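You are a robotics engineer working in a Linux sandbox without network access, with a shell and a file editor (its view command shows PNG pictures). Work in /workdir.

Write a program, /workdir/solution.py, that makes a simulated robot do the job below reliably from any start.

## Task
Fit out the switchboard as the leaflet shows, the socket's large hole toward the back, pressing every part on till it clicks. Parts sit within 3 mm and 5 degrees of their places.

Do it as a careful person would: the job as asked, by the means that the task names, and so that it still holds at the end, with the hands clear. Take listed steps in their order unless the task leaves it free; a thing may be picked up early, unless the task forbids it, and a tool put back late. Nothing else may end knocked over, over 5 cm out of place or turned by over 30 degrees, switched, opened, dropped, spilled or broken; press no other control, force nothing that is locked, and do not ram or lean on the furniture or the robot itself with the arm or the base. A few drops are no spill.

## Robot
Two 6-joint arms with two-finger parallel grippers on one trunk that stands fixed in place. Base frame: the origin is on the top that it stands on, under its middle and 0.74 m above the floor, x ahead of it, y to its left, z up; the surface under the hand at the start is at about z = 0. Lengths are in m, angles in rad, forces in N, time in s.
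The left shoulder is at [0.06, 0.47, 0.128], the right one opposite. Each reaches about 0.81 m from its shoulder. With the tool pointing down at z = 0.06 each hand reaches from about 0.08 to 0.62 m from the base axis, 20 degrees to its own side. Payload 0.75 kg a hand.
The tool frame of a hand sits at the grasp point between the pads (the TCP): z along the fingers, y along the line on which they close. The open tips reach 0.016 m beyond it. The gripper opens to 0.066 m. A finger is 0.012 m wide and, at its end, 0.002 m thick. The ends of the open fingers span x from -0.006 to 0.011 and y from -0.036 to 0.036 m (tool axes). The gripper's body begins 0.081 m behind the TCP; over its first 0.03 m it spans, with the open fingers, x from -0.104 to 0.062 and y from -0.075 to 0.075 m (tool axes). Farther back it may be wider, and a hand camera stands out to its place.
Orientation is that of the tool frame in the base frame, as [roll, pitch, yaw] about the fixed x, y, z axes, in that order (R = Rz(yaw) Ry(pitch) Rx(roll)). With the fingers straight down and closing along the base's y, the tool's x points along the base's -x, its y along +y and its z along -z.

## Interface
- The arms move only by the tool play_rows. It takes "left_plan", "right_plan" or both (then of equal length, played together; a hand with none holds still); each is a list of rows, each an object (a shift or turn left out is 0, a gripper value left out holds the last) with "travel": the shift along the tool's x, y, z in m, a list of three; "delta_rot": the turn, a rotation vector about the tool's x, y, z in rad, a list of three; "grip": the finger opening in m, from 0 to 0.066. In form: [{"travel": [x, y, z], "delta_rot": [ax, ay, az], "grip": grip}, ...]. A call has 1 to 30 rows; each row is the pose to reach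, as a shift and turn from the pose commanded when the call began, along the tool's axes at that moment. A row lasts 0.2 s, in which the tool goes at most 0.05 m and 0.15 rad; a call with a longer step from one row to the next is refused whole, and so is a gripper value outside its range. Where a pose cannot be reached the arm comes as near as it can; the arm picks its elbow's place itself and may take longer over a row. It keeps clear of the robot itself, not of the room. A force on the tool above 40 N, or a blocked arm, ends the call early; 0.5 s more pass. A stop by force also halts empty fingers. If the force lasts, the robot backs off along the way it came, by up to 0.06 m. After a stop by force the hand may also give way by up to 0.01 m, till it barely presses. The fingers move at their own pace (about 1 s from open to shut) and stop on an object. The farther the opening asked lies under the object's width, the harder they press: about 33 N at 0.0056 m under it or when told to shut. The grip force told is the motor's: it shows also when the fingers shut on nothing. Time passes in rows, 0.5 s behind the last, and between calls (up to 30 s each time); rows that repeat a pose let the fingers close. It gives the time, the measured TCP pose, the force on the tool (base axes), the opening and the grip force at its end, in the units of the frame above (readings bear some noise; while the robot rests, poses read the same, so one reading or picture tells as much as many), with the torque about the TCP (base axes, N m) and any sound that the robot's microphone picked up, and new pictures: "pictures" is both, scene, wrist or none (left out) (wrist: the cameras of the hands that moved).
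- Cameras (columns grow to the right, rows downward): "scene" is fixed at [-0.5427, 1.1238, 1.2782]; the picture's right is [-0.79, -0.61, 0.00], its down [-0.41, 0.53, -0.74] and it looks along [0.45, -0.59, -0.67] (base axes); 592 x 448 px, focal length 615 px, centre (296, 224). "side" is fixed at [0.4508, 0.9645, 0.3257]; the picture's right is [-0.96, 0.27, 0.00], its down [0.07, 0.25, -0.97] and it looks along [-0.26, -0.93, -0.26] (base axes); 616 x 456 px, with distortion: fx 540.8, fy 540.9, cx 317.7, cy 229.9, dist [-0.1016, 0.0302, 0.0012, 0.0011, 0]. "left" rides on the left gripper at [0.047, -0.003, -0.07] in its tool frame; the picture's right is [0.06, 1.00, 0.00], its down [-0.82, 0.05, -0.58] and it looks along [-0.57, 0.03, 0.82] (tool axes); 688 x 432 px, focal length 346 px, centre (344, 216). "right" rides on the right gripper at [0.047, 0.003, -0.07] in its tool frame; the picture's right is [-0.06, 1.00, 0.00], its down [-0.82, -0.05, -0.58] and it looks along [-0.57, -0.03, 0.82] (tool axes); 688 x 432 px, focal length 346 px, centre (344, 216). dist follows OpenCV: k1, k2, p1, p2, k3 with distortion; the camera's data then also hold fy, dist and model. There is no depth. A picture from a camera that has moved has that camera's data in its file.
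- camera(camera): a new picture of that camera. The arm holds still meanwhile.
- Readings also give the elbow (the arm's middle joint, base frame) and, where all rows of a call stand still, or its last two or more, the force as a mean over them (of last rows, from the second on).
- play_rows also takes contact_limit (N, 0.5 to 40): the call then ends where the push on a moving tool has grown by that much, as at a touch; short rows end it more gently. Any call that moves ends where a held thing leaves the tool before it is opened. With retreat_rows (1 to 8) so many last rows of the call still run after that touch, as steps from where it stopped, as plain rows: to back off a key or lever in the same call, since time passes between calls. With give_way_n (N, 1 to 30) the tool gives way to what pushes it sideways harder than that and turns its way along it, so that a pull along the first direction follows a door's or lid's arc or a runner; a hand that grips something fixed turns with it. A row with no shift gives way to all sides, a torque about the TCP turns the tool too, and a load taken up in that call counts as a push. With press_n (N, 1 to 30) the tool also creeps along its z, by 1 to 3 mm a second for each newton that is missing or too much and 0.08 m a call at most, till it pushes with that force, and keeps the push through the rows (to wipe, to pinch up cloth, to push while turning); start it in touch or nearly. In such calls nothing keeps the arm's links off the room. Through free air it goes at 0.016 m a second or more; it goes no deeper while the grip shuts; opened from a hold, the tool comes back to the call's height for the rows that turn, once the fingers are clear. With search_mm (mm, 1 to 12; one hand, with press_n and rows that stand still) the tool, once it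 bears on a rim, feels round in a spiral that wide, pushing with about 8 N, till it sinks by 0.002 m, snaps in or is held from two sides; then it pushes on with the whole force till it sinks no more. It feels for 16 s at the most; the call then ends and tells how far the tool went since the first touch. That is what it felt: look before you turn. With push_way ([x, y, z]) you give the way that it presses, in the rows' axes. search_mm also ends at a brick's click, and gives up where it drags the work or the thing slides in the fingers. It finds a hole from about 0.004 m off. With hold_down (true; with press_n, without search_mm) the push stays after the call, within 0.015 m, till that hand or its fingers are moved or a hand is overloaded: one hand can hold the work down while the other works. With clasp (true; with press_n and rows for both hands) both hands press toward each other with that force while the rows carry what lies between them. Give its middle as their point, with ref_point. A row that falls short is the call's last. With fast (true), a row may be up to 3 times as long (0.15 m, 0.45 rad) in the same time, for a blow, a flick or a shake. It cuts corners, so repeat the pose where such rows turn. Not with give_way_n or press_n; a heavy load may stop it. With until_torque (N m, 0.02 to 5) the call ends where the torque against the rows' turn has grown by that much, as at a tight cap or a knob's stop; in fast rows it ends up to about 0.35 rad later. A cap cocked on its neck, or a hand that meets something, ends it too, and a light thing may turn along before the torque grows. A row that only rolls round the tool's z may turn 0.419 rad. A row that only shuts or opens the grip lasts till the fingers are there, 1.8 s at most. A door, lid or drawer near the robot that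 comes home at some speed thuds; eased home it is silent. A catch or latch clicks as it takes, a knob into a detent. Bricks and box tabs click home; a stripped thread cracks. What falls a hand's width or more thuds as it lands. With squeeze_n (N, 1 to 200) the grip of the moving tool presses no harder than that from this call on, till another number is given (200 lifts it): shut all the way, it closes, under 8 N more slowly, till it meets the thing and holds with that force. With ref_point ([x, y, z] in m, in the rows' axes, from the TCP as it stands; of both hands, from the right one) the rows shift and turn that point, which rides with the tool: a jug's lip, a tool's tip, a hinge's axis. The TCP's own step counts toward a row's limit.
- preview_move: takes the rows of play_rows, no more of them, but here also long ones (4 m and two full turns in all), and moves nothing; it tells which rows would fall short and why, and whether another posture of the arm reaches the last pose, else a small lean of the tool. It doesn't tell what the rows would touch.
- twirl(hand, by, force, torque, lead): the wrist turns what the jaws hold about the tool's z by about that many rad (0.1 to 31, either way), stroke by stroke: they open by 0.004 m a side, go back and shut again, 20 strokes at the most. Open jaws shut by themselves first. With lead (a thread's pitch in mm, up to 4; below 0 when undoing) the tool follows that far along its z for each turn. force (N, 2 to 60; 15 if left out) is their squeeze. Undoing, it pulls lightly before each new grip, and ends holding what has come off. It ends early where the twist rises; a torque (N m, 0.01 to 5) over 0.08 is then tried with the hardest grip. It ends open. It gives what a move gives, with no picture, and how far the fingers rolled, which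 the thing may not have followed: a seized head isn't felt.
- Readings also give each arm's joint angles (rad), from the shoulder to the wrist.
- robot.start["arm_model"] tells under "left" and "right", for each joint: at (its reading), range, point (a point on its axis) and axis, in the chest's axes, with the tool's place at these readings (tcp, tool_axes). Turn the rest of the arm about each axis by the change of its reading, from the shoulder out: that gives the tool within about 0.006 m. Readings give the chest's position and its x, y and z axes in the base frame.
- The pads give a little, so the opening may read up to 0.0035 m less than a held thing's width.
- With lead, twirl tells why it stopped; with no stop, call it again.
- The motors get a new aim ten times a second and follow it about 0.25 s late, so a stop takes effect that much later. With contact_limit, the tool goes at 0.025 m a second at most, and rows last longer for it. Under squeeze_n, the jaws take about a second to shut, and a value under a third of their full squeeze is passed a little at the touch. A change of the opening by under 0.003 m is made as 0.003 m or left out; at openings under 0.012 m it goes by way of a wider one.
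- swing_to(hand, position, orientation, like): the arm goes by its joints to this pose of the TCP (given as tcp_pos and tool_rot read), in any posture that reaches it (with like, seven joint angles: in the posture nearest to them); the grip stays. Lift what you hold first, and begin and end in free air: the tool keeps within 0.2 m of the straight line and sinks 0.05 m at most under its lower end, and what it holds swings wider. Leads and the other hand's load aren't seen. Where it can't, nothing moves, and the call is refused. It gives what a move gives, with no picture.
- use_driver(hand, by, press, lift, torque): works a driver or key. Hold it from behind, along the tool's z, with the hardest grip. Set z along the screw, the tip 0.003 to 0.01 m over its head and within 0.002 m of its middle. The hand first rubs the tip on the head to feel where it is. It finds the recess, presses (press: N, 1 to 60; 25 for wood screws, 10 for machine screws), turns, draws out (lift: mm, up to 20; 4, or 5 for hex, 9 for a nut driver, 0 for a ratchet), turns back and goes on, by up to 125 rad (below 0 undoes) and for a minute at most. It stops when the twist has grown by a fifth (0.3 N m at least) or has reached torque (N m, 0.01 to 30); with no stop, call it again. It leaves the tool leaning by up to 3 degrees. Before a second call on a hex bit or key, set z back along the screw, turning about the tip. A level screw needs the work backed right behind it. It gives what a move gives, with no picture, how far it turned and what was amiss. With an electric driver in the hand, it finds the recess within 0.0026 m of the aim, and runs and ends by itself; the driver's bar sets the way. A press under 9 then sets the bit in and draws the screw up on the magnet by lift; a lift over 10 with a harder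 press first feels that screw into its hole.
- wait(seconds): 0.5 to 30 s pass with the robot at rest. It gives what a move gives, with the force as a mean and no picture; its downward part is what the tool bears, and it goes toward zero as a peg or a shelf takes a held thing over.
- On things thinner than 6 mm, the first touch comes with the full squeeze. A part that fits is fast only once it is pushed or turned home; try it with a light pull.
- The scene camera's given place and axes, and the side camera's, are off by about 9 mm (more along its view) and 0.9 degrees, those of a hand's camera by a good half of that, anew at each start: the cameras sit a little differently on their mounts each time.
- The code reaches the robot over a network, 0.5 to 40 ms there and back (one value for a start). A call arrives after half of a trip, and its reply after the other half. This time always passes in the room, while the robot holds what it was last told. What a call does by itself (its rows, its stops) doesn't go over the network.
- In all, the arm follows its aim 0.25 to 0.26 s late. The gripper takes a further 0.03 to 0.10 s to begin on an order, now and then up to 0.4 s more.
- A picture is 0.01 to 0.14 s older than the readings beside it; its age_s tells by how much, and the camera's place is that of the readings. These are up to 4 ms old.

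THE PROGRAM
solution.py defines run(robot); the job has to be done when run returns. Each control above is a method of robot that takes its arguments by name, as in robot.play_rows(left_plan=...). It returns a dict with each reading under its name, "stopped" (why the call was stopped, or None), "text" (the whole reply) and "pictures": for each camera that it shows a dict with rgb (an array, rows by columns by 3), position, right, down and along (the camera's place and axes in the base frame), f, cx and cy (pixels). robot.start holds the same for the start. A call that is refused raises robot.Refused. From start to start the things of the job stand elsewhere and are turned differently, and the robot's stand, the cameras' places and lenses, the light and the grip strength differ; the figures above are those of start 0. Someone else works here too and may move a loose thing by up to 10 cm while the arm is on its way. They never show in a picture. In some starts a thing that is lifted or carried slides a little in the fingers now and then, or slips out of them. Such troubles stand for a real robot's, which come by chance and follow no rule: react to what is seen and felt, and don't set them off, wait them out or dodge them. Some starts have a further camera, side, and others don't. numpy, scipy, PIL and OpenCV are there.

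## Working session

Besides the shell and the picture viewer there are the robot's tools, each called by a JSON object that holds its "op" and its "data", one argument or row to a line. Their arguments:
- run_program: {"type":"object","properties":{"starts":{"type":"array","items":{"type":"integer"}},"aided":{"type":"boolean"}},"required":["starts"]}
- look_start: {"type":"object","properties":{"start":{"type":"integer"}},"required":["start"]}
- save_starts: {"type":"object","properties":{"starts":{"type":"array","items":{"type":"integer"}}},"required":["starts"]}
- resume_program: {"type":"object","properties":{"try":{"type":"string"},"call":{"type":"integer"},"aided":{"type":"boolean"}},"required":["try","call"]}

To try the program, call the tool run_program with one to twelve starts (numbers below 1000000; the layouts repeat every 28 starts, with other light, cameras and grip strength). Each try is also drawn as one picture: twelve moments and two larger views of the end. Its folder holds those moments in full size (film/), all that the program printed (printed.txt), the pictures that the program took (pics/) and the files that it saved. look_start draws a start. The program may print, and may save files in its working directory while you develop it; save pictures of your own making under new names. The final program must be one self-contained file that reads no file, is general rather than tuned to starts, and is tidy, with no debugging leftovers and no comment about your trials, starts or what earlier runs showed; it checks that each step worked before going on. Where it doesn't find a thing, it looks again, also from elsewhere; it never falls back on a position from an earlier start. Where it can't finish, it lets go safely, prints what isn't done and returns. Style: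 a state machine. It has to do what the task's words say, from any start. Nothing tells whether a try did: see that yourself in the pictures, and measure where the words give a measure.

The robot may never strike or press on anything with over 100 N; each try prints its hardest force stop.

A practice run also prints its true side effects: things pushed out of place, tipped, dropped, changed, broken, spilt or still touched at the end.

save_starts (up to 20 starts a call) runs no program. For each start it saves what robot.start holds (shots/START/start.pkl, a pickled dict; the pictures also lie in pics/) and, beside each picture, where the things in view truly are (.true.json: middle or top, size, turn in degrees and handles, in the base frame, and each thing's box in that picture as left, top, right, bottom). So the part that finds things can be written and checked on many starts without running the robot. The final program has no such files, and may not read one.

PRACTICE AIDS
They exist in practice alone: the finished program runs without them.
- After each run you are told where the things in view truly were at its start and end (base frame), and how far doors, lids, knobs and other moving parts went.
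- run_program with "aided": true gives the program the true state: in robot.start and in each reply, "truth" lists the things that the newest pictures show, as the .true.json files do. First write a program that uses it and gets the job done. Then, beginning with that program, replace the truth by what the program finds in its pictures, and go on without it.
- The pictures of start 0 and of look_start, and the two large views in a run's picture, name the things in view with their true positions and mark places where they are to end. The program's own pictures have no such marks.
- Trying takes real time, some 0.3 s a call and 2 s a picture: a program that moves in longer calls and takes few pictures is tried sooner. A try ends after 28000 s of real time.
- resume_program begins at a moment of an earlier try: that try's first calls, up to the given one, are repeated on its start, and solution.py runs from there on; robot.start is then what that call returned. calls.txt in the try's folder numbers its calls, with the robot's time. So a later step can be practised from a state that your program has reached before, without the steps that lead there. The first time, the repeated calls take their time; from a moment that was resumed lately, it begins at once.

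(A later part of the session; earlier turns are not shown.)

```bash
cd /workdir; ls; ls dev dev/src; wc -l dev/src/*.py; cat dev/build.py; cat dev/rec.py
```

```text
dev
pics
runs
shots
show.py
show2.py
solution.py
start0
dev:
a1.py
a2.py
b1.py
b2.py
b3.py
ba.py
ba2.py
base.py
build.py
c1.py
c2.py
data.py
e1.py
e2.py
eng0.py
f1.py
f2.py
geo.py
k1.py
k2.py
kin.py
lib.py
m1.py
m2.py
mont.py
p1.py
p2.py
p3.py
q1.py
q2.py
q3.py
q4.py
q5.py
q6.py
q7.py
r.py
rec.py
rect.py
s1.py
s2.py
s3.py
src
t1.py
v1.py
v2.py
v3.py
x1.py
x1a.py
x1b.py
x2.py
x3.py
x4.py
x5.py
xh.py

dev/src:
10_geom.py
20_shape.py
25_parts.py
30_view.py
35_search.py
40_model.py
50_arm.py
60_bench.py
70_plan.py
80_job.py
   96 dev/src/10_geom.py
  100 dev/src/20_shape.py
   54 dev/src/25_parts.py
  236 dev/src/30_view.py
  163 dev/src/35_search.py
  118 dev/src/40_model.py
  189 dev/src/50_arm.py
  134 dev/src/60_bench.py
  135 dev/src/70_plan.py
  431 dev/src/80_job.py
 1656 total
import sys,glob
s=''.join(open(f).read() for f in sorted(glob.glob('/workdir/dev/src/*.py')))
if len(sys.argv)>1: s=s.replace('def run(robot)','def main(robot)')+open('/workdir/dev/rec.py').read()+''.join(open('/workdir/dev/'+f).read() for f in sys.argv[1:] if f!='dev')
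else: s=''.join(l for l in s.splitlines(True) if not l.rstrip().endswith('# dev')).rstrip()+'\n'
compile(s,'solution.py','exec')
open('/workdir/solution.py','w').write(s)


# ---- development only ----
import pickle, time, traceback, os, copy
UNITS = np.array([1, 1, 1, 57.3, 57.3, 57.3])
NAMES={'red main switch':'main','white switch module':'switch','green bell push':'bell','orange neon indicator':'neon','black fuse base':'base','grey fan regulator':'regulator','three pin socket module':'socket','black regulator knob':'knob','china fuse carrier':'carrier','gold cover frame':'frame'}
RESUME = None
STOP_AT = None
class Recorder:
    def __init__(s, robot):
        s._r = robot; s.start = robot.start; s.Refused = robot.Refused; s.last = robot.start; s.seen = robot.start.get('truth', [])
        s._f = open('log.pkl', 'wb'); s.n = 0; s.base = 0; s.put('start', {}, robot.start)
    def put(s, name, k, r):
        r = dict(r)
        if 'pictures' in r: r['pictures'] = {c: {**p, 'rgb': cv2.imencode('.png', p['rgb'])[1]} for c, p in r['pictures'].items() if c in ('left', 'right')}
        r['wall'] = time.time(); r['call'] = s.base + s.n; pickle.dump((name, k, r), s._f); s._f.flush(); s.n += 1
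    def __getattr__(s, name):
        def call(**k):
            r = getattr(s._r, name)(**k)
            if name != 'preview_move': s.put(name, k, r); s.last = r
            if r.get('truth'): s.seen = r['truth']
            return r
        return call
_log = None
def log(*a):
    global _log
    if _log is None: _log = open('notes.txt', 'w'); np.set_printoptions(suppress=True, linewidth=200, precision=1)
    _print('[%d]' % (REC.base + REC.n - 1), *a, file=_log, flush=True)
_print = print
def truth(part):
    c = [t for t in REC.seen if t['name'] in NAMES]
    if not c: return ''
    t = min(c, key=lambda t: np.linalg.norm(np.array(t['centre']) * 1e3 - part.middle))
    return '| true %s %s t%d' % (NAMES[t['name']], np.array(t['centre']) * 1e3 - part.middle, t['tilt'])
T0 = time.time()
def checkpoint(f, state):
    log('==', state.name, f.step, LEAFLET[f.step][0], f.arm.name, 't=%.0f wall=%.0f' % (REC.last.get('t', 0), time.time() - T0))
    os.makedirs('states', exist_ok=True)
    d = {k: v for k, v in vars(f).items() if k not in ('robot', 'arms', 'arm', 'bench', 'part', 'planner', 'grasp')}
    pickle.dump(dict(state=state.name, f=d, arms=[{k: v for k, v in vars(a).items() if k != 'robot'} for a in f.arms], arm=f.arms.index(f.arm),
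        bench={k: v for k, v in vars(f.bench).items() if k != 'loose'}, loose=[vars(p) for p in f.bench.loose], part=f.part and vars(f.part),
        index=f.bench.loose.index(f.part) if f.part in f.bench.loose else None, grasp=f.grasp and vars(f.grasp)), open('states/%d_%s.pkl' % (REC.base + REC.n - 1, state.name), 'wb'))
    if STOP_AT and STOP_AT(f, state): raise KeyboardInterrupt
def restore(robot, path):
    d = pickle.load(open(path, 'rb')); f = Fitter.__new__(Fitter); f.robot = robot; vars(f).update(d['f']); f.arms = []
    for v in d['arms']: a = Arm.__new__(Arm); vars(a).update(v); a.robot = robot; f.arms.append(a)
    f.arm = f.arms[d['arm']]; f.bench = Bench([a.shoulder for a in f.arms]); vars(f.bench).update(d['bench']); f.bench.loose = [Sighting(**v) for v in d['loose']]
    f.part = f.bench.loose[d['index']] if d['index'] is not None else d['part'] and Sighting(**d['part']); f.grasp = d['grasp'] and Grasp(**d['grasp'])
    f.planner = f.part and Planner(f.bench, f.arms, f.part, f.step, f.shunned)
    return f, State[d['state']]
def run(robot):
    global REC
    REC = Recorder(robot)
    try:
        if RESUME:
            REC.base = int(os.path.basename(RESUME).split('_')[0]); f, state = restore(REC, RESUME); resumed(f, state)
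        else: main(REC)
    except KeyboardInterrupt: pass
    except Exception:
        log(traceback.format_exc()); print(traceback.format_exc()[-600:])
def resumed(f, state): f.run(state)
def moves(*a):
    with open('moves.pkl', 'ab') as f: pickle.dump((REC.base + REC.n - 1, *a), f)
```

```bash
cd /workdir/dev; cat src/00*.py src/10_geom.py src/20_shape.py src/25_parts.py
```

```text
"""Fits out the switchboard: ten modules, the knob, the fuse carrier and two frames.

Everything is found in the hand cameras by matching simple 3-D models to the pictures.
Lengths are in mm, angles in rad, poses are 4 x 4 matrices.
"""
import itertools
import math
from dataclasses import dataclass
from enum import Enum, auto
from functools import cache, cached_property

import cv2
import numpy as np
from scipy import ndimage
from scipy.optimize import least_squares
from scipy.spatial.transform import Rotation

DEG = np.pi / 180
X, Y, Z = np.eye(3)


# ---------------------------------------------------------------- geometry

def rot(vector):
    return cv2.Rodrigues(np.asarray(vector, float))[0]


def rotvec(matrix):
    return Rotation.from_matrix(matrix).as_rotvec()


def unit(v):
    return v / (np.linalg.norm(v, axis=-1, keepdims=True) + 1e-12)


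def pose(position=(0, 0, 0), axes=None):
    T = np.eye(4)
    T[:3, 3] = position
    if axes is not None:
        T[:3, :3] = axes
    return T


def turn(vector):
    return pose(axes=rot(vector))


def inv(T):
    return pose(-T[:3, :3].T @ T[:3, 3], T[:3, :3].T)


def carry(T, points):
    return points @ T[:3, :3].T + T[:3, 3]


def moved(T, shift=(0, 0, 0), spin=(0, 0, 0)):
    """T shifted, and turned about its own origin, both in the axes it is given in."""
    return pose(T[:3, 3] + shift, rot(spin) @ T[:3, :3])


def gap(A, B):
    """The shift and turn that take pose A to pose B."""
    return np.r_[B[:3, 3] - A[:3, 3], rotvec(B[:3, :3] @ A[:3, :3].T)]


def tilt(T):
    return np.arccos(np.clip(T[2, 2], -1, 1))


def heading(T):
    return np.arctan2(T[1, 0] - T[0, 1], T[0, 0] + T[1, 1])


def apart(a, b):
    """The distance between two points, seen from above."""
    return np.hypot(a[0] - b[0], a[1] - b[1])


def lattice(low, high, pitch):
    steps = [np.linspace(a, b, int(np.ceil(abs(b - a) / pitch)) + 1) for a, b in zip(low, high)]
    return np.stack(np.meshgrid(*steps), -1).reshape(-1, len(steps))


def rect(width, length, x=0.0, y=0.0):
    return np.array([[-1, -1], [1, -1], [1, 1], [-1, 1]]) * (width / 2, length / 2) + (x, y)


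def disc(diameter, x=0.0, y=0.0, corners=20):
    a = np.arange(corners) * 2 * np.pi / corners
    return np.c_[np.cos(a), np.sin(a)] * diameter / 2 + (x, y)


def raised(points, *heights):
    return np.vstack([np.c_[points[:, :2], np.full(len(points), z)] for z in heights])


# ---------------------------------------------------------------- models

# Colours as (log red/green, log blue/green, log green): mean, and spread.
COLOURS = {
    'table': ((-0.165, -0.13, 4.85), (0.035, 0.04, 0.33)),
    'board': ((-0.165, 0.27, 4.45), (0.05, 0.06, 0.30)),
    'white': ((0.02, -0.05, 5.25), (0.04, 0.045, 0.28)),
    'ivory': ((0.035, -0.13, 5.25), (0.04, 0.05, 0.28)),
    'grey': ((0.0, 0.0, 4.95), (0.035, 0.035, 0.22)),
    'steel': ((0.0, 0.0, 4.85), (0.04, 0.05, 0.38)),
    'chrome': ((0.0, 0.02, 5.1), (0.05, 0.06, 0.45)),
    'black': ((-0.02, 0.02, 3.70), (0.055, 0.085, 0.40)),
    'dark': ((-0.02, 0.02, 3.50), (0.06, 0.09, 0.35)),
    'red': ((0.88, -0.07, 4.20), (0.22, 0.08, 0.35)),
    'orange': ((0.50, -0.70, 4.75), (0.12, 0.24, 0.30)),
    'gold': ((0.16, -0.45, 4.80), (0.045, 0.12, 0.42)),
    'yellow': ((0.15, -1.10, 5.05), (0.05, 0.24, 0.28)),
    'green': ((-0.68, -0.44, 4.85), (0.19, 0.10, 0.32)),
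    'wood': ((0.19, -0.13, 4.30), (0.08, 0.08, 0.28)),
}
PALETTE = list(COLOURS)


class Shape:
    """A thing made of convex blocks and flat marks, stacked along its z axis."""

    def __init__(self):
        self.pieces = []   # corners, colour, whether it is a flat mark
        self.solids = []   # face normals, face offsets
        self.lines = []    # two ends, the two faces' normals, bevel, colour, whether flat

    def block(self, outline, low, high, colour, bevel=0.0, edged=True):
        sides = self._normals(outline)
        self.pieces.append((raised(outline, low, high), PALETTE.index(colour), False))
        self.solids.append((np.vstack([sides, Z, -Z]), np.r_[(sides[:, :2] * outline).sum(1), high, -low]))
        return self.walls(outline, low, high, colour, bevel) if edged else self

    def walls(self, outline, low, high, colour, bevel=0.0):
        """The edges of a block, or of a hole if the outline runs clockwise."""
        sides = self._normals(outline)
        before = np.roll(sides, 1, 0)
        mitre = (sides + before) / (1 + (sides * before).sum(1, keepdims=True))
        core = outline - bevel * mitre[:, :2]
        lower, upper = raised(core, low + bevel), raised(core, high - bevel)
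        for i in range(len(core)):
            self.lines += [(upper[i - 1], upper[i], Z, before[i], bevel, colour, False),
                           (lower[i - 1], lower[i], -Z, before[i], bevel, colour, False),
                           (lower[i], upper[i], before[i], sides[i], bevel, colour, False)]
        return self

    def mark(self, outline, z, colour):
        corners = raised(outline, z + 0.01)
        self.pieces.append((corners, PALETTE.index(colour), True))
        for a, b, side in zip(corners, np.roll(corners, -1, 0), self._normals(outline)):
            self.lines.append((a, b, Z, side, 0.0, colour, True))
        return self

    def add(self, other, shift):
        self.pieces += [(corners + shift, *rest) for corners, *rest in other.pieces]
        self.solids += [(normals, offsets + normals @ shift) for normals, offsets in other.solids]
        self.lines += [(a + shift, b + shift, *rest) for a, b, *rest in other.lines]

    @staticmethod
    def _normals(outline):
        d = np.roll(outline, -1, 0) - outline
        return unit(np.c_[d[:, 1], -d[:, 0], np.zeros(len(d))])

    @cached_property
    def edges(self):
        *geometry, colours, flat = zip(*self.lines)
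        return [np.array(column) for column in (*geometry, [PALETTE.index(c) for c in colours], flat)]

    @cached_property
    def corners(self):
        return np.vstack([corners for corners, _, _ in self.pieces])

    @cached_property
    def middle(self):
        return (self.corners.min(0) + self.corners.max(0)) / 2

    @cached_property
    def size(self):
        return np.ptp(self.corners, axis=0)

    @cached_property
    def bounds(self):
        """The lowest and highest corner of each block."""
        return [(corners.min(0), corners.max(0)) for corners, _, flat in self.pieces if not flat]

    def hides(self, points, eye):
        """Which points cannot be seen from the eye (both in the shape's frame)."""
        hidden = np.zeros(len(points), bool)
        for normals, offsets in self.solids:
            pace = (eye - points) @ normals.T
            reach = (offsets - 0.2 - points @ normals.T) / np.where(abs(pace) < 1e-9, 1e-9, pace)
            enter = np.where(pace < 0, reach, 0).max(1)
            hidden |= np.where(pace >= 0, reach, 1).min(1) > np.maximum(enter, 0)
        return hidden


PITCH = 22.5        # from one pocket to the next
ROW = 37.9          # from the middle of the box to the middle of a row
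BOX_HEIGHT = 38.0


def module(colour, cells=1):
    """A body for the pocket below z = 0, and a faceplate above it."""
    return (Shape().block(rect(18.5 + PITCH * (cells - 1), 37.3), -15, 2, 'black')
            .block(rect(22.1 * cells, 45), 0, 10, colour, 0.9))


def frame():
    shape = Shape().walls(rect(165, 58), 0, 9, 'gold', 0.4).walls(rect(135.6, 46.2)[::-1], 0, 9, 'gold')
    for side in (-1, 1):
        shape.block(rect(165, 5.9, 0, side * 26.05), 0, 9, 'gold', edged=False)
        shape.block(rect(14.7, 58, side * 75.15, 0), 0, 9, 'gold', edged=False)
    return shape


SHAPES = {
    'main': module('red').block(rect(16, 34), 8, 12.6, 'red', edged=False),
    'switch': module('white').block(rect(16, 34), 8, 12.6, 'white', edged=False),
    'bell': module('white').block(disc(17.7), 8, 14.2, 'green', 1),
    'neon': module('black').block(rect(14, 26.4), 8, 13, 'orange', 1),
    'base': module('black').mark(rect(11.7, 29.7), 10, 'dark'),
    'regulator': module('grey', 2).block(disc(5.4, corners=12), 8, 19.4, 'gold'),
    'socket': (module('ivory', 2).mark(disc(7.3, 0, 11.2, 12), 10, 'black')
               .mark(disc(5.3, 9.3, -10.5, 12), 10, 'black').mark(disc(5.3, -9.3, -10.5, 12), 10, 'black')),
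    'knob': Shape().block(disc(28), 0, 14.4, 'black', 0.8).mark(disc(20.6), 15.2, 'chrome'),
    'carrier': (Shape().block(rect(10.5, 27.7), -8, 2, 'gold').block(rect(16, 34), 0, 14, 'white', 1.55)
                .mark(rect(3.8, 19.6), 14, 'red')),
    'frame': frame(),
}

# The leaflet's steps: what goes where in the box's frame (x to the right, y to the back, z = 0 on its top).
LEAFLET = [(kind, pose((cells * PITCH, row * ROW, z))) for kind, cells, row, z in (
    ('main', -2.5, 1, 0), ('base', -1.5, 1, 0), ('neon', -0.5, 1, 0), ('switch', 0.5, 1, 0), ('regulator', 2, 1, 0),
    ('socket', -2, -1, 0), ('switch', -0.5, -1, 0), ('switch', 0.5, -1, 0), ('switch', 1.5, -1, 0), ('bell', 2.5, -1, 0),
    ('knob', 2, 1, 11), ('carrier', -1.5, 1, 10), ('frame', 0, 1, 0), ('frame', 0, -1, 0))]


@cache
def board(done):
    """The box with the parts of these steps on it."""
    shape = Shape().block(rect(199.4, 155.5), -BOX_HEIGHT, -21, 'wood', 2.5).block(rect(175, 138.8), -21, 0, 'steel')
    shape.mark(rect(99.8, 11.8), 0.3, 'yellow')
    for step, (kind, seat) in enumerate(LEAFLET):
        if step in done:
            shape.add(SHAPES[kind], seat[:3, 3])
        elif step < 10:
            shape.mark(rect(SHAPES[kind].size[0] - 2.9 + 0.4 * (SHAPES[kind].size[0] > 30), 38.1, *seat[:2, 3]), 0, 'black')
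    return shape

cat: 'src/00*.py': No such file or directory
```

```bash
cd /workdir/dev; cat src/30_view.py src/35_search.py
```

```text
# ---------------------------------------------------------------- seeing

def log_colour(rgb):
    r, g, b = np.log(rgb + 12).transpose(2, 0, 1)
    return np.dstack([r - g, b - g, g])


def colour_cast(pictures):
    """How a camera's colours differ from COLOURS, told by the table top."""
    pixels = np.vstack([log_colour(cv2.blur(p['rgb'].astype(np.float32), (3, 3)))[::4, ::4].reshape(-1, 3)
                        for p in pictures])
    table = np.array(COLOURS['table'][0])
    found = table
    for width in (0.12, 0.08, 0.05):
        near = (abs(pixels - found) < (width, width, 0.5)).all(1)
        if near.sum() > 100:
            found = np.median(pixels[near], axis=0)
    return (found - table - (0, 0, 0.15)).astype(np.float32)


class View:
    """One picture of a hand camera, and where that camera was."""

    def __init__(self, picture, camera, cast):
        self.rgb = picture['rgb'].astype(np.float32)
        self.focal = picture['f']
        self.centre = np.array([picture['cx'], picture['cy']]) - 0.5
        self.camera, self.cast = camera, cast
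        self.blind = np.zeros(self.rgb.shape[:2], np.uint8)
        self.screens = []   # shapes, with their poses, that may hide what is looked for

    def pixels(self, points):
        local = carry(inv(self.camera), points)
        return local[..., :2] / np.maximum(local[..., 2:], 1) * self.focal + self.centre

    def ray(self, pixel):
        return self.camera[:3, :3] @ np.r_[(np.asarray(pixel) - self.centre) / self.focal, 1]

    def point_at(self, pixel, height):
        ray = self.ray(pixel)
        return self.camera[:3, 3] + ray * (height - self.camera[2, 3]) / min(ray[2], -1e-3)

    def sees(self, pixels):
        at = pixels.round().astype(int)
        seen = ((at > 3) & (at < np.array(self.blind.shape[::-1]) - 4)).all(1)
        seen[seen] = self.blind[at[seen, 1], at[seen, 0]] == 0
        return seen

    def cover(self, points, margin=3):
        """Leaves out the part of the picture that the hull of these points takes."""
        hull = cv2.convexHull(np.clip(self.pixels(points), -9999, 9999).round().astype(np.int32))
        cv2.fillConvexPoly(self.blind, hull, 1)
        cv2.polylines(self.blind, [hull], True, 1, 2 * margin + 1)

    def cover_shape(self, shape, T):
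        for corners, _, _ in shape.pieces:
            self.cover(carry(T, corners))

    @cached_property
    def likeness(self):
        """For each colour a map, from 0 to 1, of how well the pixels agree with it."""
        colour = log_colour(cv2.GaussianBlur(self.rgb, (0, 0), 0.7)) - self.cast
        maps = []
        for mean, spread in COLOURS.values():
            off = (colour - np.float32(mean)) / np.float32(spread)
            maps.append(1 / (1 + (np.einsum('ijk,ijk->ij', off, off) / 7) ** 3))
        return np.array(maps)

    @cached_property
    def ground(self):
        return self.likeness[:2].max(0)

    def paint(self, shape, T, corner, size, scale=1.0):
        """Draws a shape into a window of the picture: colour numbers, 0 where it isn't."""
        canvas = np.zeros(size[::-1], np.uint8)
        eye = carry(inv(T), self.camera[:3, 3])[2]
        points = ((self.pixels(carry(T, shape.corners)) - corner + 0.5) * scale - 0.5) * 16
        points = np.clip(points, -1e5, 1e5).astype(np.int32)
        layers, first = [], 0
        for corners, colour, flat in shape.pieces:
            low, high = corners[0, 2], corners[-1, 2]
            if not flat or eye > high:
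                layers.append((-max(low - eye, eye - high, 0), first, len(corners), colour))
            first += len(corners)
        for _, first, count, colour in sorted(layers):
            hull = cv2.convexHull(points[first:first + count])
            cv2.fillConvexPoly(canvas, hull, colour, shift=4)
        return canvas


def edge_spots(shape, T, view, pitch=3.0):
    """Spots on the outline and the marks that the view should show: their places, their edges'
    outward normals in the picture, and their colours."""
    a, b, face1, face2, bevel, colour, flat = shape.edges
    local = inv(view.camera) @ T
    eye = inv(local)[:3, 3]
    front1, front2 = ((eye - a) * face1).sum(1) > 0, ((eye - a) * face2).sum(1) > 0
    length = np.linalg.norm(view.pixels(carry(T, a)) - view.pixels(carry(T, b)), axis=1)
    count = np.where(np.where(flat, front1, front1 != front2), np.clip(length // pitch, 1, 150), 0).astype(int)
    out = unit(np.cross(b - a, a - eye))
    out *= np.sign((out * (face2 + face1 * ~flat[:, None])).sum(1))[:, None]
    edge = np.repeat(np.arange(len(a)), count)
    along = (np.arange(len(edge)) - np.repeat(count.cumsum() - count, count) + 0.5) / count[edge]
    points = (a + bevel[:, None] * out)[edge] + (b - a)[edge] * along[:, None]
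    pixels, normals = view.pixels(carry(T, points)), unit((out @ local[:3, :3].T)[edge, :2])
    keep = view.sees(pixels) & ((count[edge] < 5) | (np.minimum(along, 1 - along) * length[edge] > 2.5))
    for screen, place in view.screens:
        keep[keep] = ~screen.hides(carry(inv(place) @ T, points[keep]), carry(inv(place), view.camera[:3, 3]))
    if shape.pieces:
        keep[keep] = ~shape.hides(points[keep], eye)
        column, row = (pixels + 3 * normals)[keep].round().astype(int).T
        keep[keep] = view.paint(shape, T, 0, view.blind.shape[::-1])[row, column] != colour[edge[keep]]
    return carry(T, points[keep]), normals[keep], colour[edge[keep]]


def edge_evidence(shape, T, views, reach, pitch=3.0):
    """For each edge spot: how it moves across its edge as the shape moves; and, every half pixel
    across the edge, how steeply the picture changes and how well the colours there suit this edge."""
    steps = np.arange(-reach - 2, reach + 2.1, 0.5)
    evidence = [(np.zeros((0, 6)), *np.zeros((2, 0, len(steps) - 8)))]
    for view in views:
        points, normals, colours = edge_spots(shape, T, view, pitch)
        if not len(points):
            continue
        local = carry(inv(view.camera), points)
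        way = np.c_[normals, -(normals * local[:, :2]).sum(1) / local[:, 2]] * view.focal / local[:, 2:]
        way = way @ view.camera[:3, :3].T
        line = (view.pixels(points)[:, None] + steps[:, None] * normals[:, None]).astype(np.float32)
        aside = (normals[:, None, ::-1] * (1, -1)).astype(np.float32)
        profile = sum(cv2.remap(view.rgb, line + k * aside, None, cv2.INTER_LINEAR, borderMode=cv2.BORDER_REPLICATE)
                      for k in (-1, 0, 1)) / 3
        slope = np.linalg.norm(profile[:, 5:-3] - profile[:, 3:-5], axis=2) / np.sqrt(profile[:, 4:-4].mean(2) / 100 + 0.2)
        at = np.clip(line.round().astype(int), 0, np.array(view.blind.shape[::-1]) - 1)
        like = view.likeness[colours[:, None], at[..., 1], at[..., 0]]
        evidence.append((np.c_[way, np.cross(points - T[:3, 3], way)], slope, like[:, :-8] * (1 - 0.7 * like[:, 8:])))
    return [np.vstack(column) for column in zip(*evidence)]


def seek_edges(shape, T, views, stiffness, reach):
    """Poses near T at which most edge spots fall on edges, looked for by random tries; from one to
    the next, colour counts less."""
    motion, slope, like = edge_evidence(shape, T, views, reach, 5)
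    if len(motion) < 8:
        return
    motion, slope, like = (column[::len(motion) // 150 + 1] for column in (motion, slope, like))
    random = np.random.default_rng(0)
    for trust in (0.9, 0.7, 0.4, 0.0):
        suits, best = slope / (slope + 12) * (1 - trust + trust * like), np.zeros((1, 6))
        for width in (reach / 2, reach / 5, reach / 10 + 0.5, 1.0):
            spread = np.linalg.cholesky(np.linalg.inv(stiffness + motion.T @ motion / len(motion) / width ** 2 * 3))
            tries = np.vstack([best, np.repeat(best, 1600 // len(best), 0) + random.normal(size=(1600, 6)) @ spread.T])
            blur = 0.4 * width + 0.6
            soft = cv2.GaussianBlur(cv2.dilate(suits, np.ones((1, 2 * int(blur) + 1))), (4 * int(blur) + 1, 1), blur)
            at = np.clip((tries @ motion.T + reach) * 2 + 0.5, 0, 4 * reach).astype(int)
            scores = soft[np.arange(len(motion)), at].mean(1) - 0.004 * ((tries @ stiffness) * tries).sum(1)
            best = tries[np.argsort(-scores)[:20]]
        yield moved(T, best[0, :3], best[0, 3:])


def settle_on_edges(shape, T, views, stiffness, prior):
    """Draws a shape onto the nearest edges. Gives a score, the pose and the share of edges met."""
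    steps = np.arange(-5, 5.1, 0.5)
    for spread in (2, 1.5, 1, 1):
        motion, slope, like = edge_evidence(shape, T, views, 6)
        if len(motion) < 12:
            return -1.0, prior, 0.0
        peaks = (slope[:, 2:-2] >= slope[:, 3:-1]) & (slope[:, 2:-2] > slope[:, 1:-3])
        score = peaks * (slope / (slope + 12) * (0.12 + like))[:, 2:-2] * np.exp(-0.5 * (steps / spread) ** 2)
        rows, best = np.arange(len(score)), score.argmax(1)
        before, peak, after = (slope[rows, best + k] for k in (0, 2, 4))
        offset = steps[best] + np.clip((before - after) / (2 * (before - 2 * peak + after) - 1e-6), -0.5, 0.5)
        clear, step = (score.max(1) > 0.003) * peak ** 2 / (peak ** 2 + 64), np.zeros(6)
        for _ in range(4):
            weighted = motion.T * clear / (1 + ((offset - motion @ step) / (0.6 * spread)) ** 2)
            step = np.linalg.solve(stiffness + weighted @ motion, stiffness @ gap(T, prior) + weighted @ offset)
        T = moved(T, step[:3], step[3:])
    met, strayed = clear * (abs(offset - motion @ step) < 0.9), gap(prior, T)
    return np.mean(met * (0.6 + 0.4 * like[rows, best + 2])) - 0.004 * strayed @ stiffness @ strayed, T, met.mean()


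def fit_edges(shape, T, views, leeway, reach=12, axes=np.eye(3)):
    """Moves a shape onto its edges in the views; they may be up to `reach` pixels away. The leeway
    (mm and degrees, in the given axes) holds it back. Gives the pose and the share of edges met."""
    scaled = np.kron(np.eye(2), axes) / (np.array(leeway) * (1, 1, 1, DEG, DEG, DEG))
    stiffness = scaled @ scaled.T
    starts = [T, *seek_edges(shape, T, views, stiffness, reach)]
    return max((settle_on_edges(shape, start, views, stiffness, T) for start in starts), key=lambda fit: fit[0])[1:]


class Window:
    """A shrunken part of a view in which painted shapes are compared with the colours seen."""

    def __init__(self, view, point, radius, pixels_per_mm=0.8):
        self.view = view
        per_mm = view.focal / max(carry(inv(view.camera), point)[2], 50)
        self.shrink = max(1, round(per_mm / pixels_per_mm))
        self.side = 2 * int(radius * per_mm * 1.15 / self.shrink)
        self.corner = (view.pixels(point) - self.side * self.shrink / 2).round()
        self.per_mm = per_mm / self.shrink
        self.seen = self._cut(1 - view.blind.astype(np.float32))
        self.ground = self._cut(view.ground)
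        self.gains = {}

    def _cut(self, image):
        full = self.side * self.shrink
        part = cv2.warpAffine(image, np.c_[np.eye(2), -self.corner], (full, full), flags=cv2.INTER_NEAREST)
        return cv2.resize(part, (self.side, self.side), interpolation=cv2.INTER_AREA)

    def gain(self, colour):
        """What a pixel earns if it is painted this colour (0: if it borders on the shape)."""
        if colour not in self.gains:
            if colour:
                like = self._cut(self.view.likeness[colour])
                self.gains[colour] = (1.6 * like - 0.6 - 0.6 * self.ground) * self.seen
            else:
                self.gains[colour] = 0.5 * (self.ground - 1) * self.seen
        return self.gains[colour]

    def match(self, shape, T):
        """Slides the painted shape over the window. Gives the score (mm2), its share of the best
        possible one, and the pose moved to where it fits."""
        view = self.view
        canvas = view.paint(shape, T, self.corner, (self.side, self.side), 1 / self.shrink)
        border = cv2.dilate(canvas, np.ones((5, 5))) > 0
        x, y, w, h = cv2.boundingRect(border.astype(np.uint8))
        if not w:
            return -np.inf, 0.0, T
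        canvas, border = canvas[y:y + h, x:x + w], border[y:y + h, x:x + w]
        scores = sum(cv2.matchTemplate(self.gain(colour), ((canvas == colour) & border).astype(np.float32), cv2.TM_CCORR)
                     for colour in np.unique(canvas))
        _, score, _, at = cv2.minMaxLoc(scores)
        middle = carry(T, shape.middle)
        there = view.point_at(view.pixels(middle) + (np.array(at) - (x, y)) * self.shrink, middle[2])
        return score / self.per_mm ** 2, score / np.count_nonzero(canvas), moved(T, there - middle)


def nudge(window, shape, T, steps, axes=(X, Y, Z)):
    """Turns a shape about its middle, step by step, as long as it matches the window better."""
    best = window.match(shape, T)
    for step, axis in itertools.product(steps, axes):
        for sign in (1, -1):
            spin = pose(shape.middle) @ turn(axis * step * sign) @ pose(-shape.middle)
            tried = window.match(shape, best[2] @ spin)
            if tried[0] > best[0]:
                best = tried
                break
    return best


def find_box(view, guess, shape):
    """The box's pose in a view, searched for widely round the guess; None if it isn't seen."""
    window = Window(view, guess[:3, 3], 260, 0.4)
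    tries = [window.match(shape, moved(guess, Z * rise, Z * yaw * DEG))
             for yaw in range(-40, 41, 5) for rise in (-20, 0, 20)]
    best, best_met = None, 0.55
    for _, _, T in sorted(tries, key=lambda found: -found[0])[:4]:
        T = nudge(window, shape, T, (4 * DEG, 2 * DEG))[2]
        T = fit_edges(shape, T, [view], (20, 20, 20, 5, 5, 5), 16)[0]
        for pockets in (0, -1, 1):
            found, met = fit_edges(shape, T @ pose(X * pockets * PITCH), [view], (9, 9, 9, 3, 3, 3), 6)
            if met > best_met:
                best, best_met = found, met
        if best_met > 0.75:
            break
    log('   find_box %.2f' % best_met)  # dev
    return best


@dataclass(eq=False)
class Sighting:
    kind: str
    T: np.ndarray
    score: float      # how well its colours fit, in mm2
    share: float      # and as a share of the best possible
    met: float = 0.0  # the share of its edges met in a near view

    @property
    def middle(self):
        return carry(self.T, SHAPES[self.kind].middle)


UPRIGHT, ON_SIDE, ON_FACE, ON_END = (rot(np.array(spin) * DEG) for spin in ((0, 0, 0), (0, 85, 0), (0, 180, 0), (85, 0, 0)))
KEY_COLOURS = {'main': 'red', 'switch': 'white', 'bell': 'white', 'neon': 'black', 'base': 'black', 'regulator': 'grey',
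               'socket': 'ivory', 'knob': 'black', 'carrier': 'white', 'frame': 'gold'}


def ways_to_lie(kinds, fallen):
    """Each kind with the ways in which it is looked for; one that has fallen may lie in any way."""
    return [(kind, rest) for kind in sorted(set(kinds))
            for rest in (UPRIGHT, ON_SIDE, ON_FACE, ON_END)[:1 if kind == 'frame' else 4 if kind in fallen else 2]]


def resting_poses(kind, rest, point):
    """A part's poses at all headings, with its middle over a point on the ground."""
    shape, upright = SHAPES[kind], rest is UPRIGHT
    for yaw in range(0, 1 if upright and kind == 'knob' else 180 if upright and kind != 'socket' else 360,
                     6 if kind == 'frame' else 18):
        R = rot(Z * yaw * DEG) @ rest
        yield pose(point - np.r_[R[:2] @ shape.middle, (shape.corners @ R[2]).min()], R)


def explanations(view, point, ways, count=3):
    """The best ways to explain by its colours what the view shows round a point on the ground."""
    tries, windows = [], {}
    for kind, rest in ways:
        large = kind == 'frame'
        if large not in windows:
            windows[large] = Window(view, point + Z * 12, *((150, 0.6) if large else (48, 0.8)))
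        window = windows[large]
        if (window.gain(PALETTE.index(KEY_COLOURS[kind])) > 0.3).sum() >= 80 * window.per_mm ** 2:
            matches = (window.match(SHAPES[kind], T) for T in resting_poses(kind, rest, point))
            tries.append((*max(matches, key=lambda match: match[0]), kind))
    found = []
    for _, _, T, kind in sorted(tries, key=lambda match: -match[0])[:count]:
        steps = np.array((3, 1.5) if kind == 'frame' else (12, 8, 4)) * DEG
        score, share, T = nudge(windows[kind == 'frame'], SHAPES[kind], T, steps)
        found.append(Sighting(kind, T, score, share))
    return sorted(found, key=lambda part: -part.score)


def spots(view, weight, blur, level):
    """The points on the ground under the peaks of a map of the picture, highest first."""
    small = cv2.resize(weight * (view.blind == 0), None, fx=0.5, fy=0.5, interpolation=cv2.INTER_AREA)
    sigma = blur * view.focal / view.camera[2, 3] / 2
    smooth = cv2.GaussianBlur(small, (0, 0), sigma, borderType=cv2.BORDER_CONSTANT)
    rows, columns = np.nonzero((smooth == ndimage.maximum_filter(smooth, int(3 * sigma) + 1)) & (smooth > level))
    order = np.argsort(-smooth[rows, columns])
    return [view.point_at((2 * columns[k], 2 * rows[k]), 15) - Z * 12 for k in order]


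def find_parts(view, ways, within):
    """The loose parts that a view shows at points that pass the test `within`. Each clear find is
    left out of the view, so that its neighbours stand out."""
    found, tried, blind = [], [], view.blind.copy()
    gold = view.likeness[PALETTE.index('gold')]
    for large, weight, blur, level in [(True, gold, 30, 0.06)] + 2 * [(False, (1 - view.ground) * (1 - 0.7 * gold), 7, 0.5)]:
        for point in spots(view, weight, blur, level):
            if not within(point) or not large and any(apart(point, other) < 12 for other in tried):
                continue
            tried += [] if large else [point]
            for part in explanations(view, point, [way for way in ways if (way[0] == 'frame') == large])[:1]:
                if part.share > 0.25 and within(part.middle):
                    found.append(part)
                    if part.share > 0.5 or large and part.share > 0.35:
                        view.cover_shape(SHAPES[part.kind], part.T)
    view.blind = blind
    return distinct(found)


def same_thing(a, b):
    if a.kind == b.kind == 'frame':
        return (abs(carry(inv(a.T), b.middle)[:2]) < (140, 45)).all()
    return 'frame' not in (a.kind, b.kind) and apart(a.middle, b.middle) < 20


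def distinct(sightings):
    """Of several sightings of one thing, the best."""
    kept = []
    for one in sorted(sightings, key=lambda part: -part.score):
        if not any(same_thing(other, one) for other in kept):
            kept.append(one)
    return kept


def spun(T, angle):
    return T @ turn(Z * angle)


def refine(view, part):
    """Fits a part's pose to its edges in a near view, level if it may be so."""
    shape, starts = SHAPES[part.kind], [part.T]
    if part.kind == 'socket':
        window = Window(view, part.middle, 40, 3)
        starts = [max((window.match(shape, spun(part.T, k * np.pi / 2)) for k in range(4)), key=lambda m: m[0])[2]]
    if part.kind == 'regulator':
        starts.append(spun(part.T, np.pi / 2))
    fits = []
    for T in starts:
        free, met = fit_edges(shape, T, [view], (4, 4, 4, 8, 8, 6))
        fits.append((met - 0.06, met, free))
        if tilt(T) < 25 * DEG:
            level = pose(carry(T, shape.middle), rot(Z * heading(T))) @ pose(-shape.middle)
            level, met = fit_edges(shape, level, [view], (3, 3, 3, 0.3, 0.3, 5))
            fits.append((met, met, level))
    _, part.met, part.T = max(fits, key=lambda fit: fit[0])


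def examine(view, point, ways, expected):
    """What a near view shows at a point, judged by both colours and edges; None if nothing fits."""
    found = [part for part in explanations(view, point, ways, 4) if part.share > 0.2]
    for part in found:
        refine(view, part)
        window = Window(view, part.middle, 110 if part.kind == 'frame' else 40, 1.5)
        part.score, part.share, _ = window.match(SHAPES[part.kind], part.T)
    log('   examine', ['%s t%.0f %.0f %.2f %.2f' % (p.kind, tilt(p.T) / DEG, p.score, p.share, p.met) for p in found])  # dev
    found = [part for part in found if part.met > 0.45 and part.share > 0.2]
    return max(found, key=lambda part: part.score * part.met * (1.1 if part.kind == expected else 1), default=None)
```

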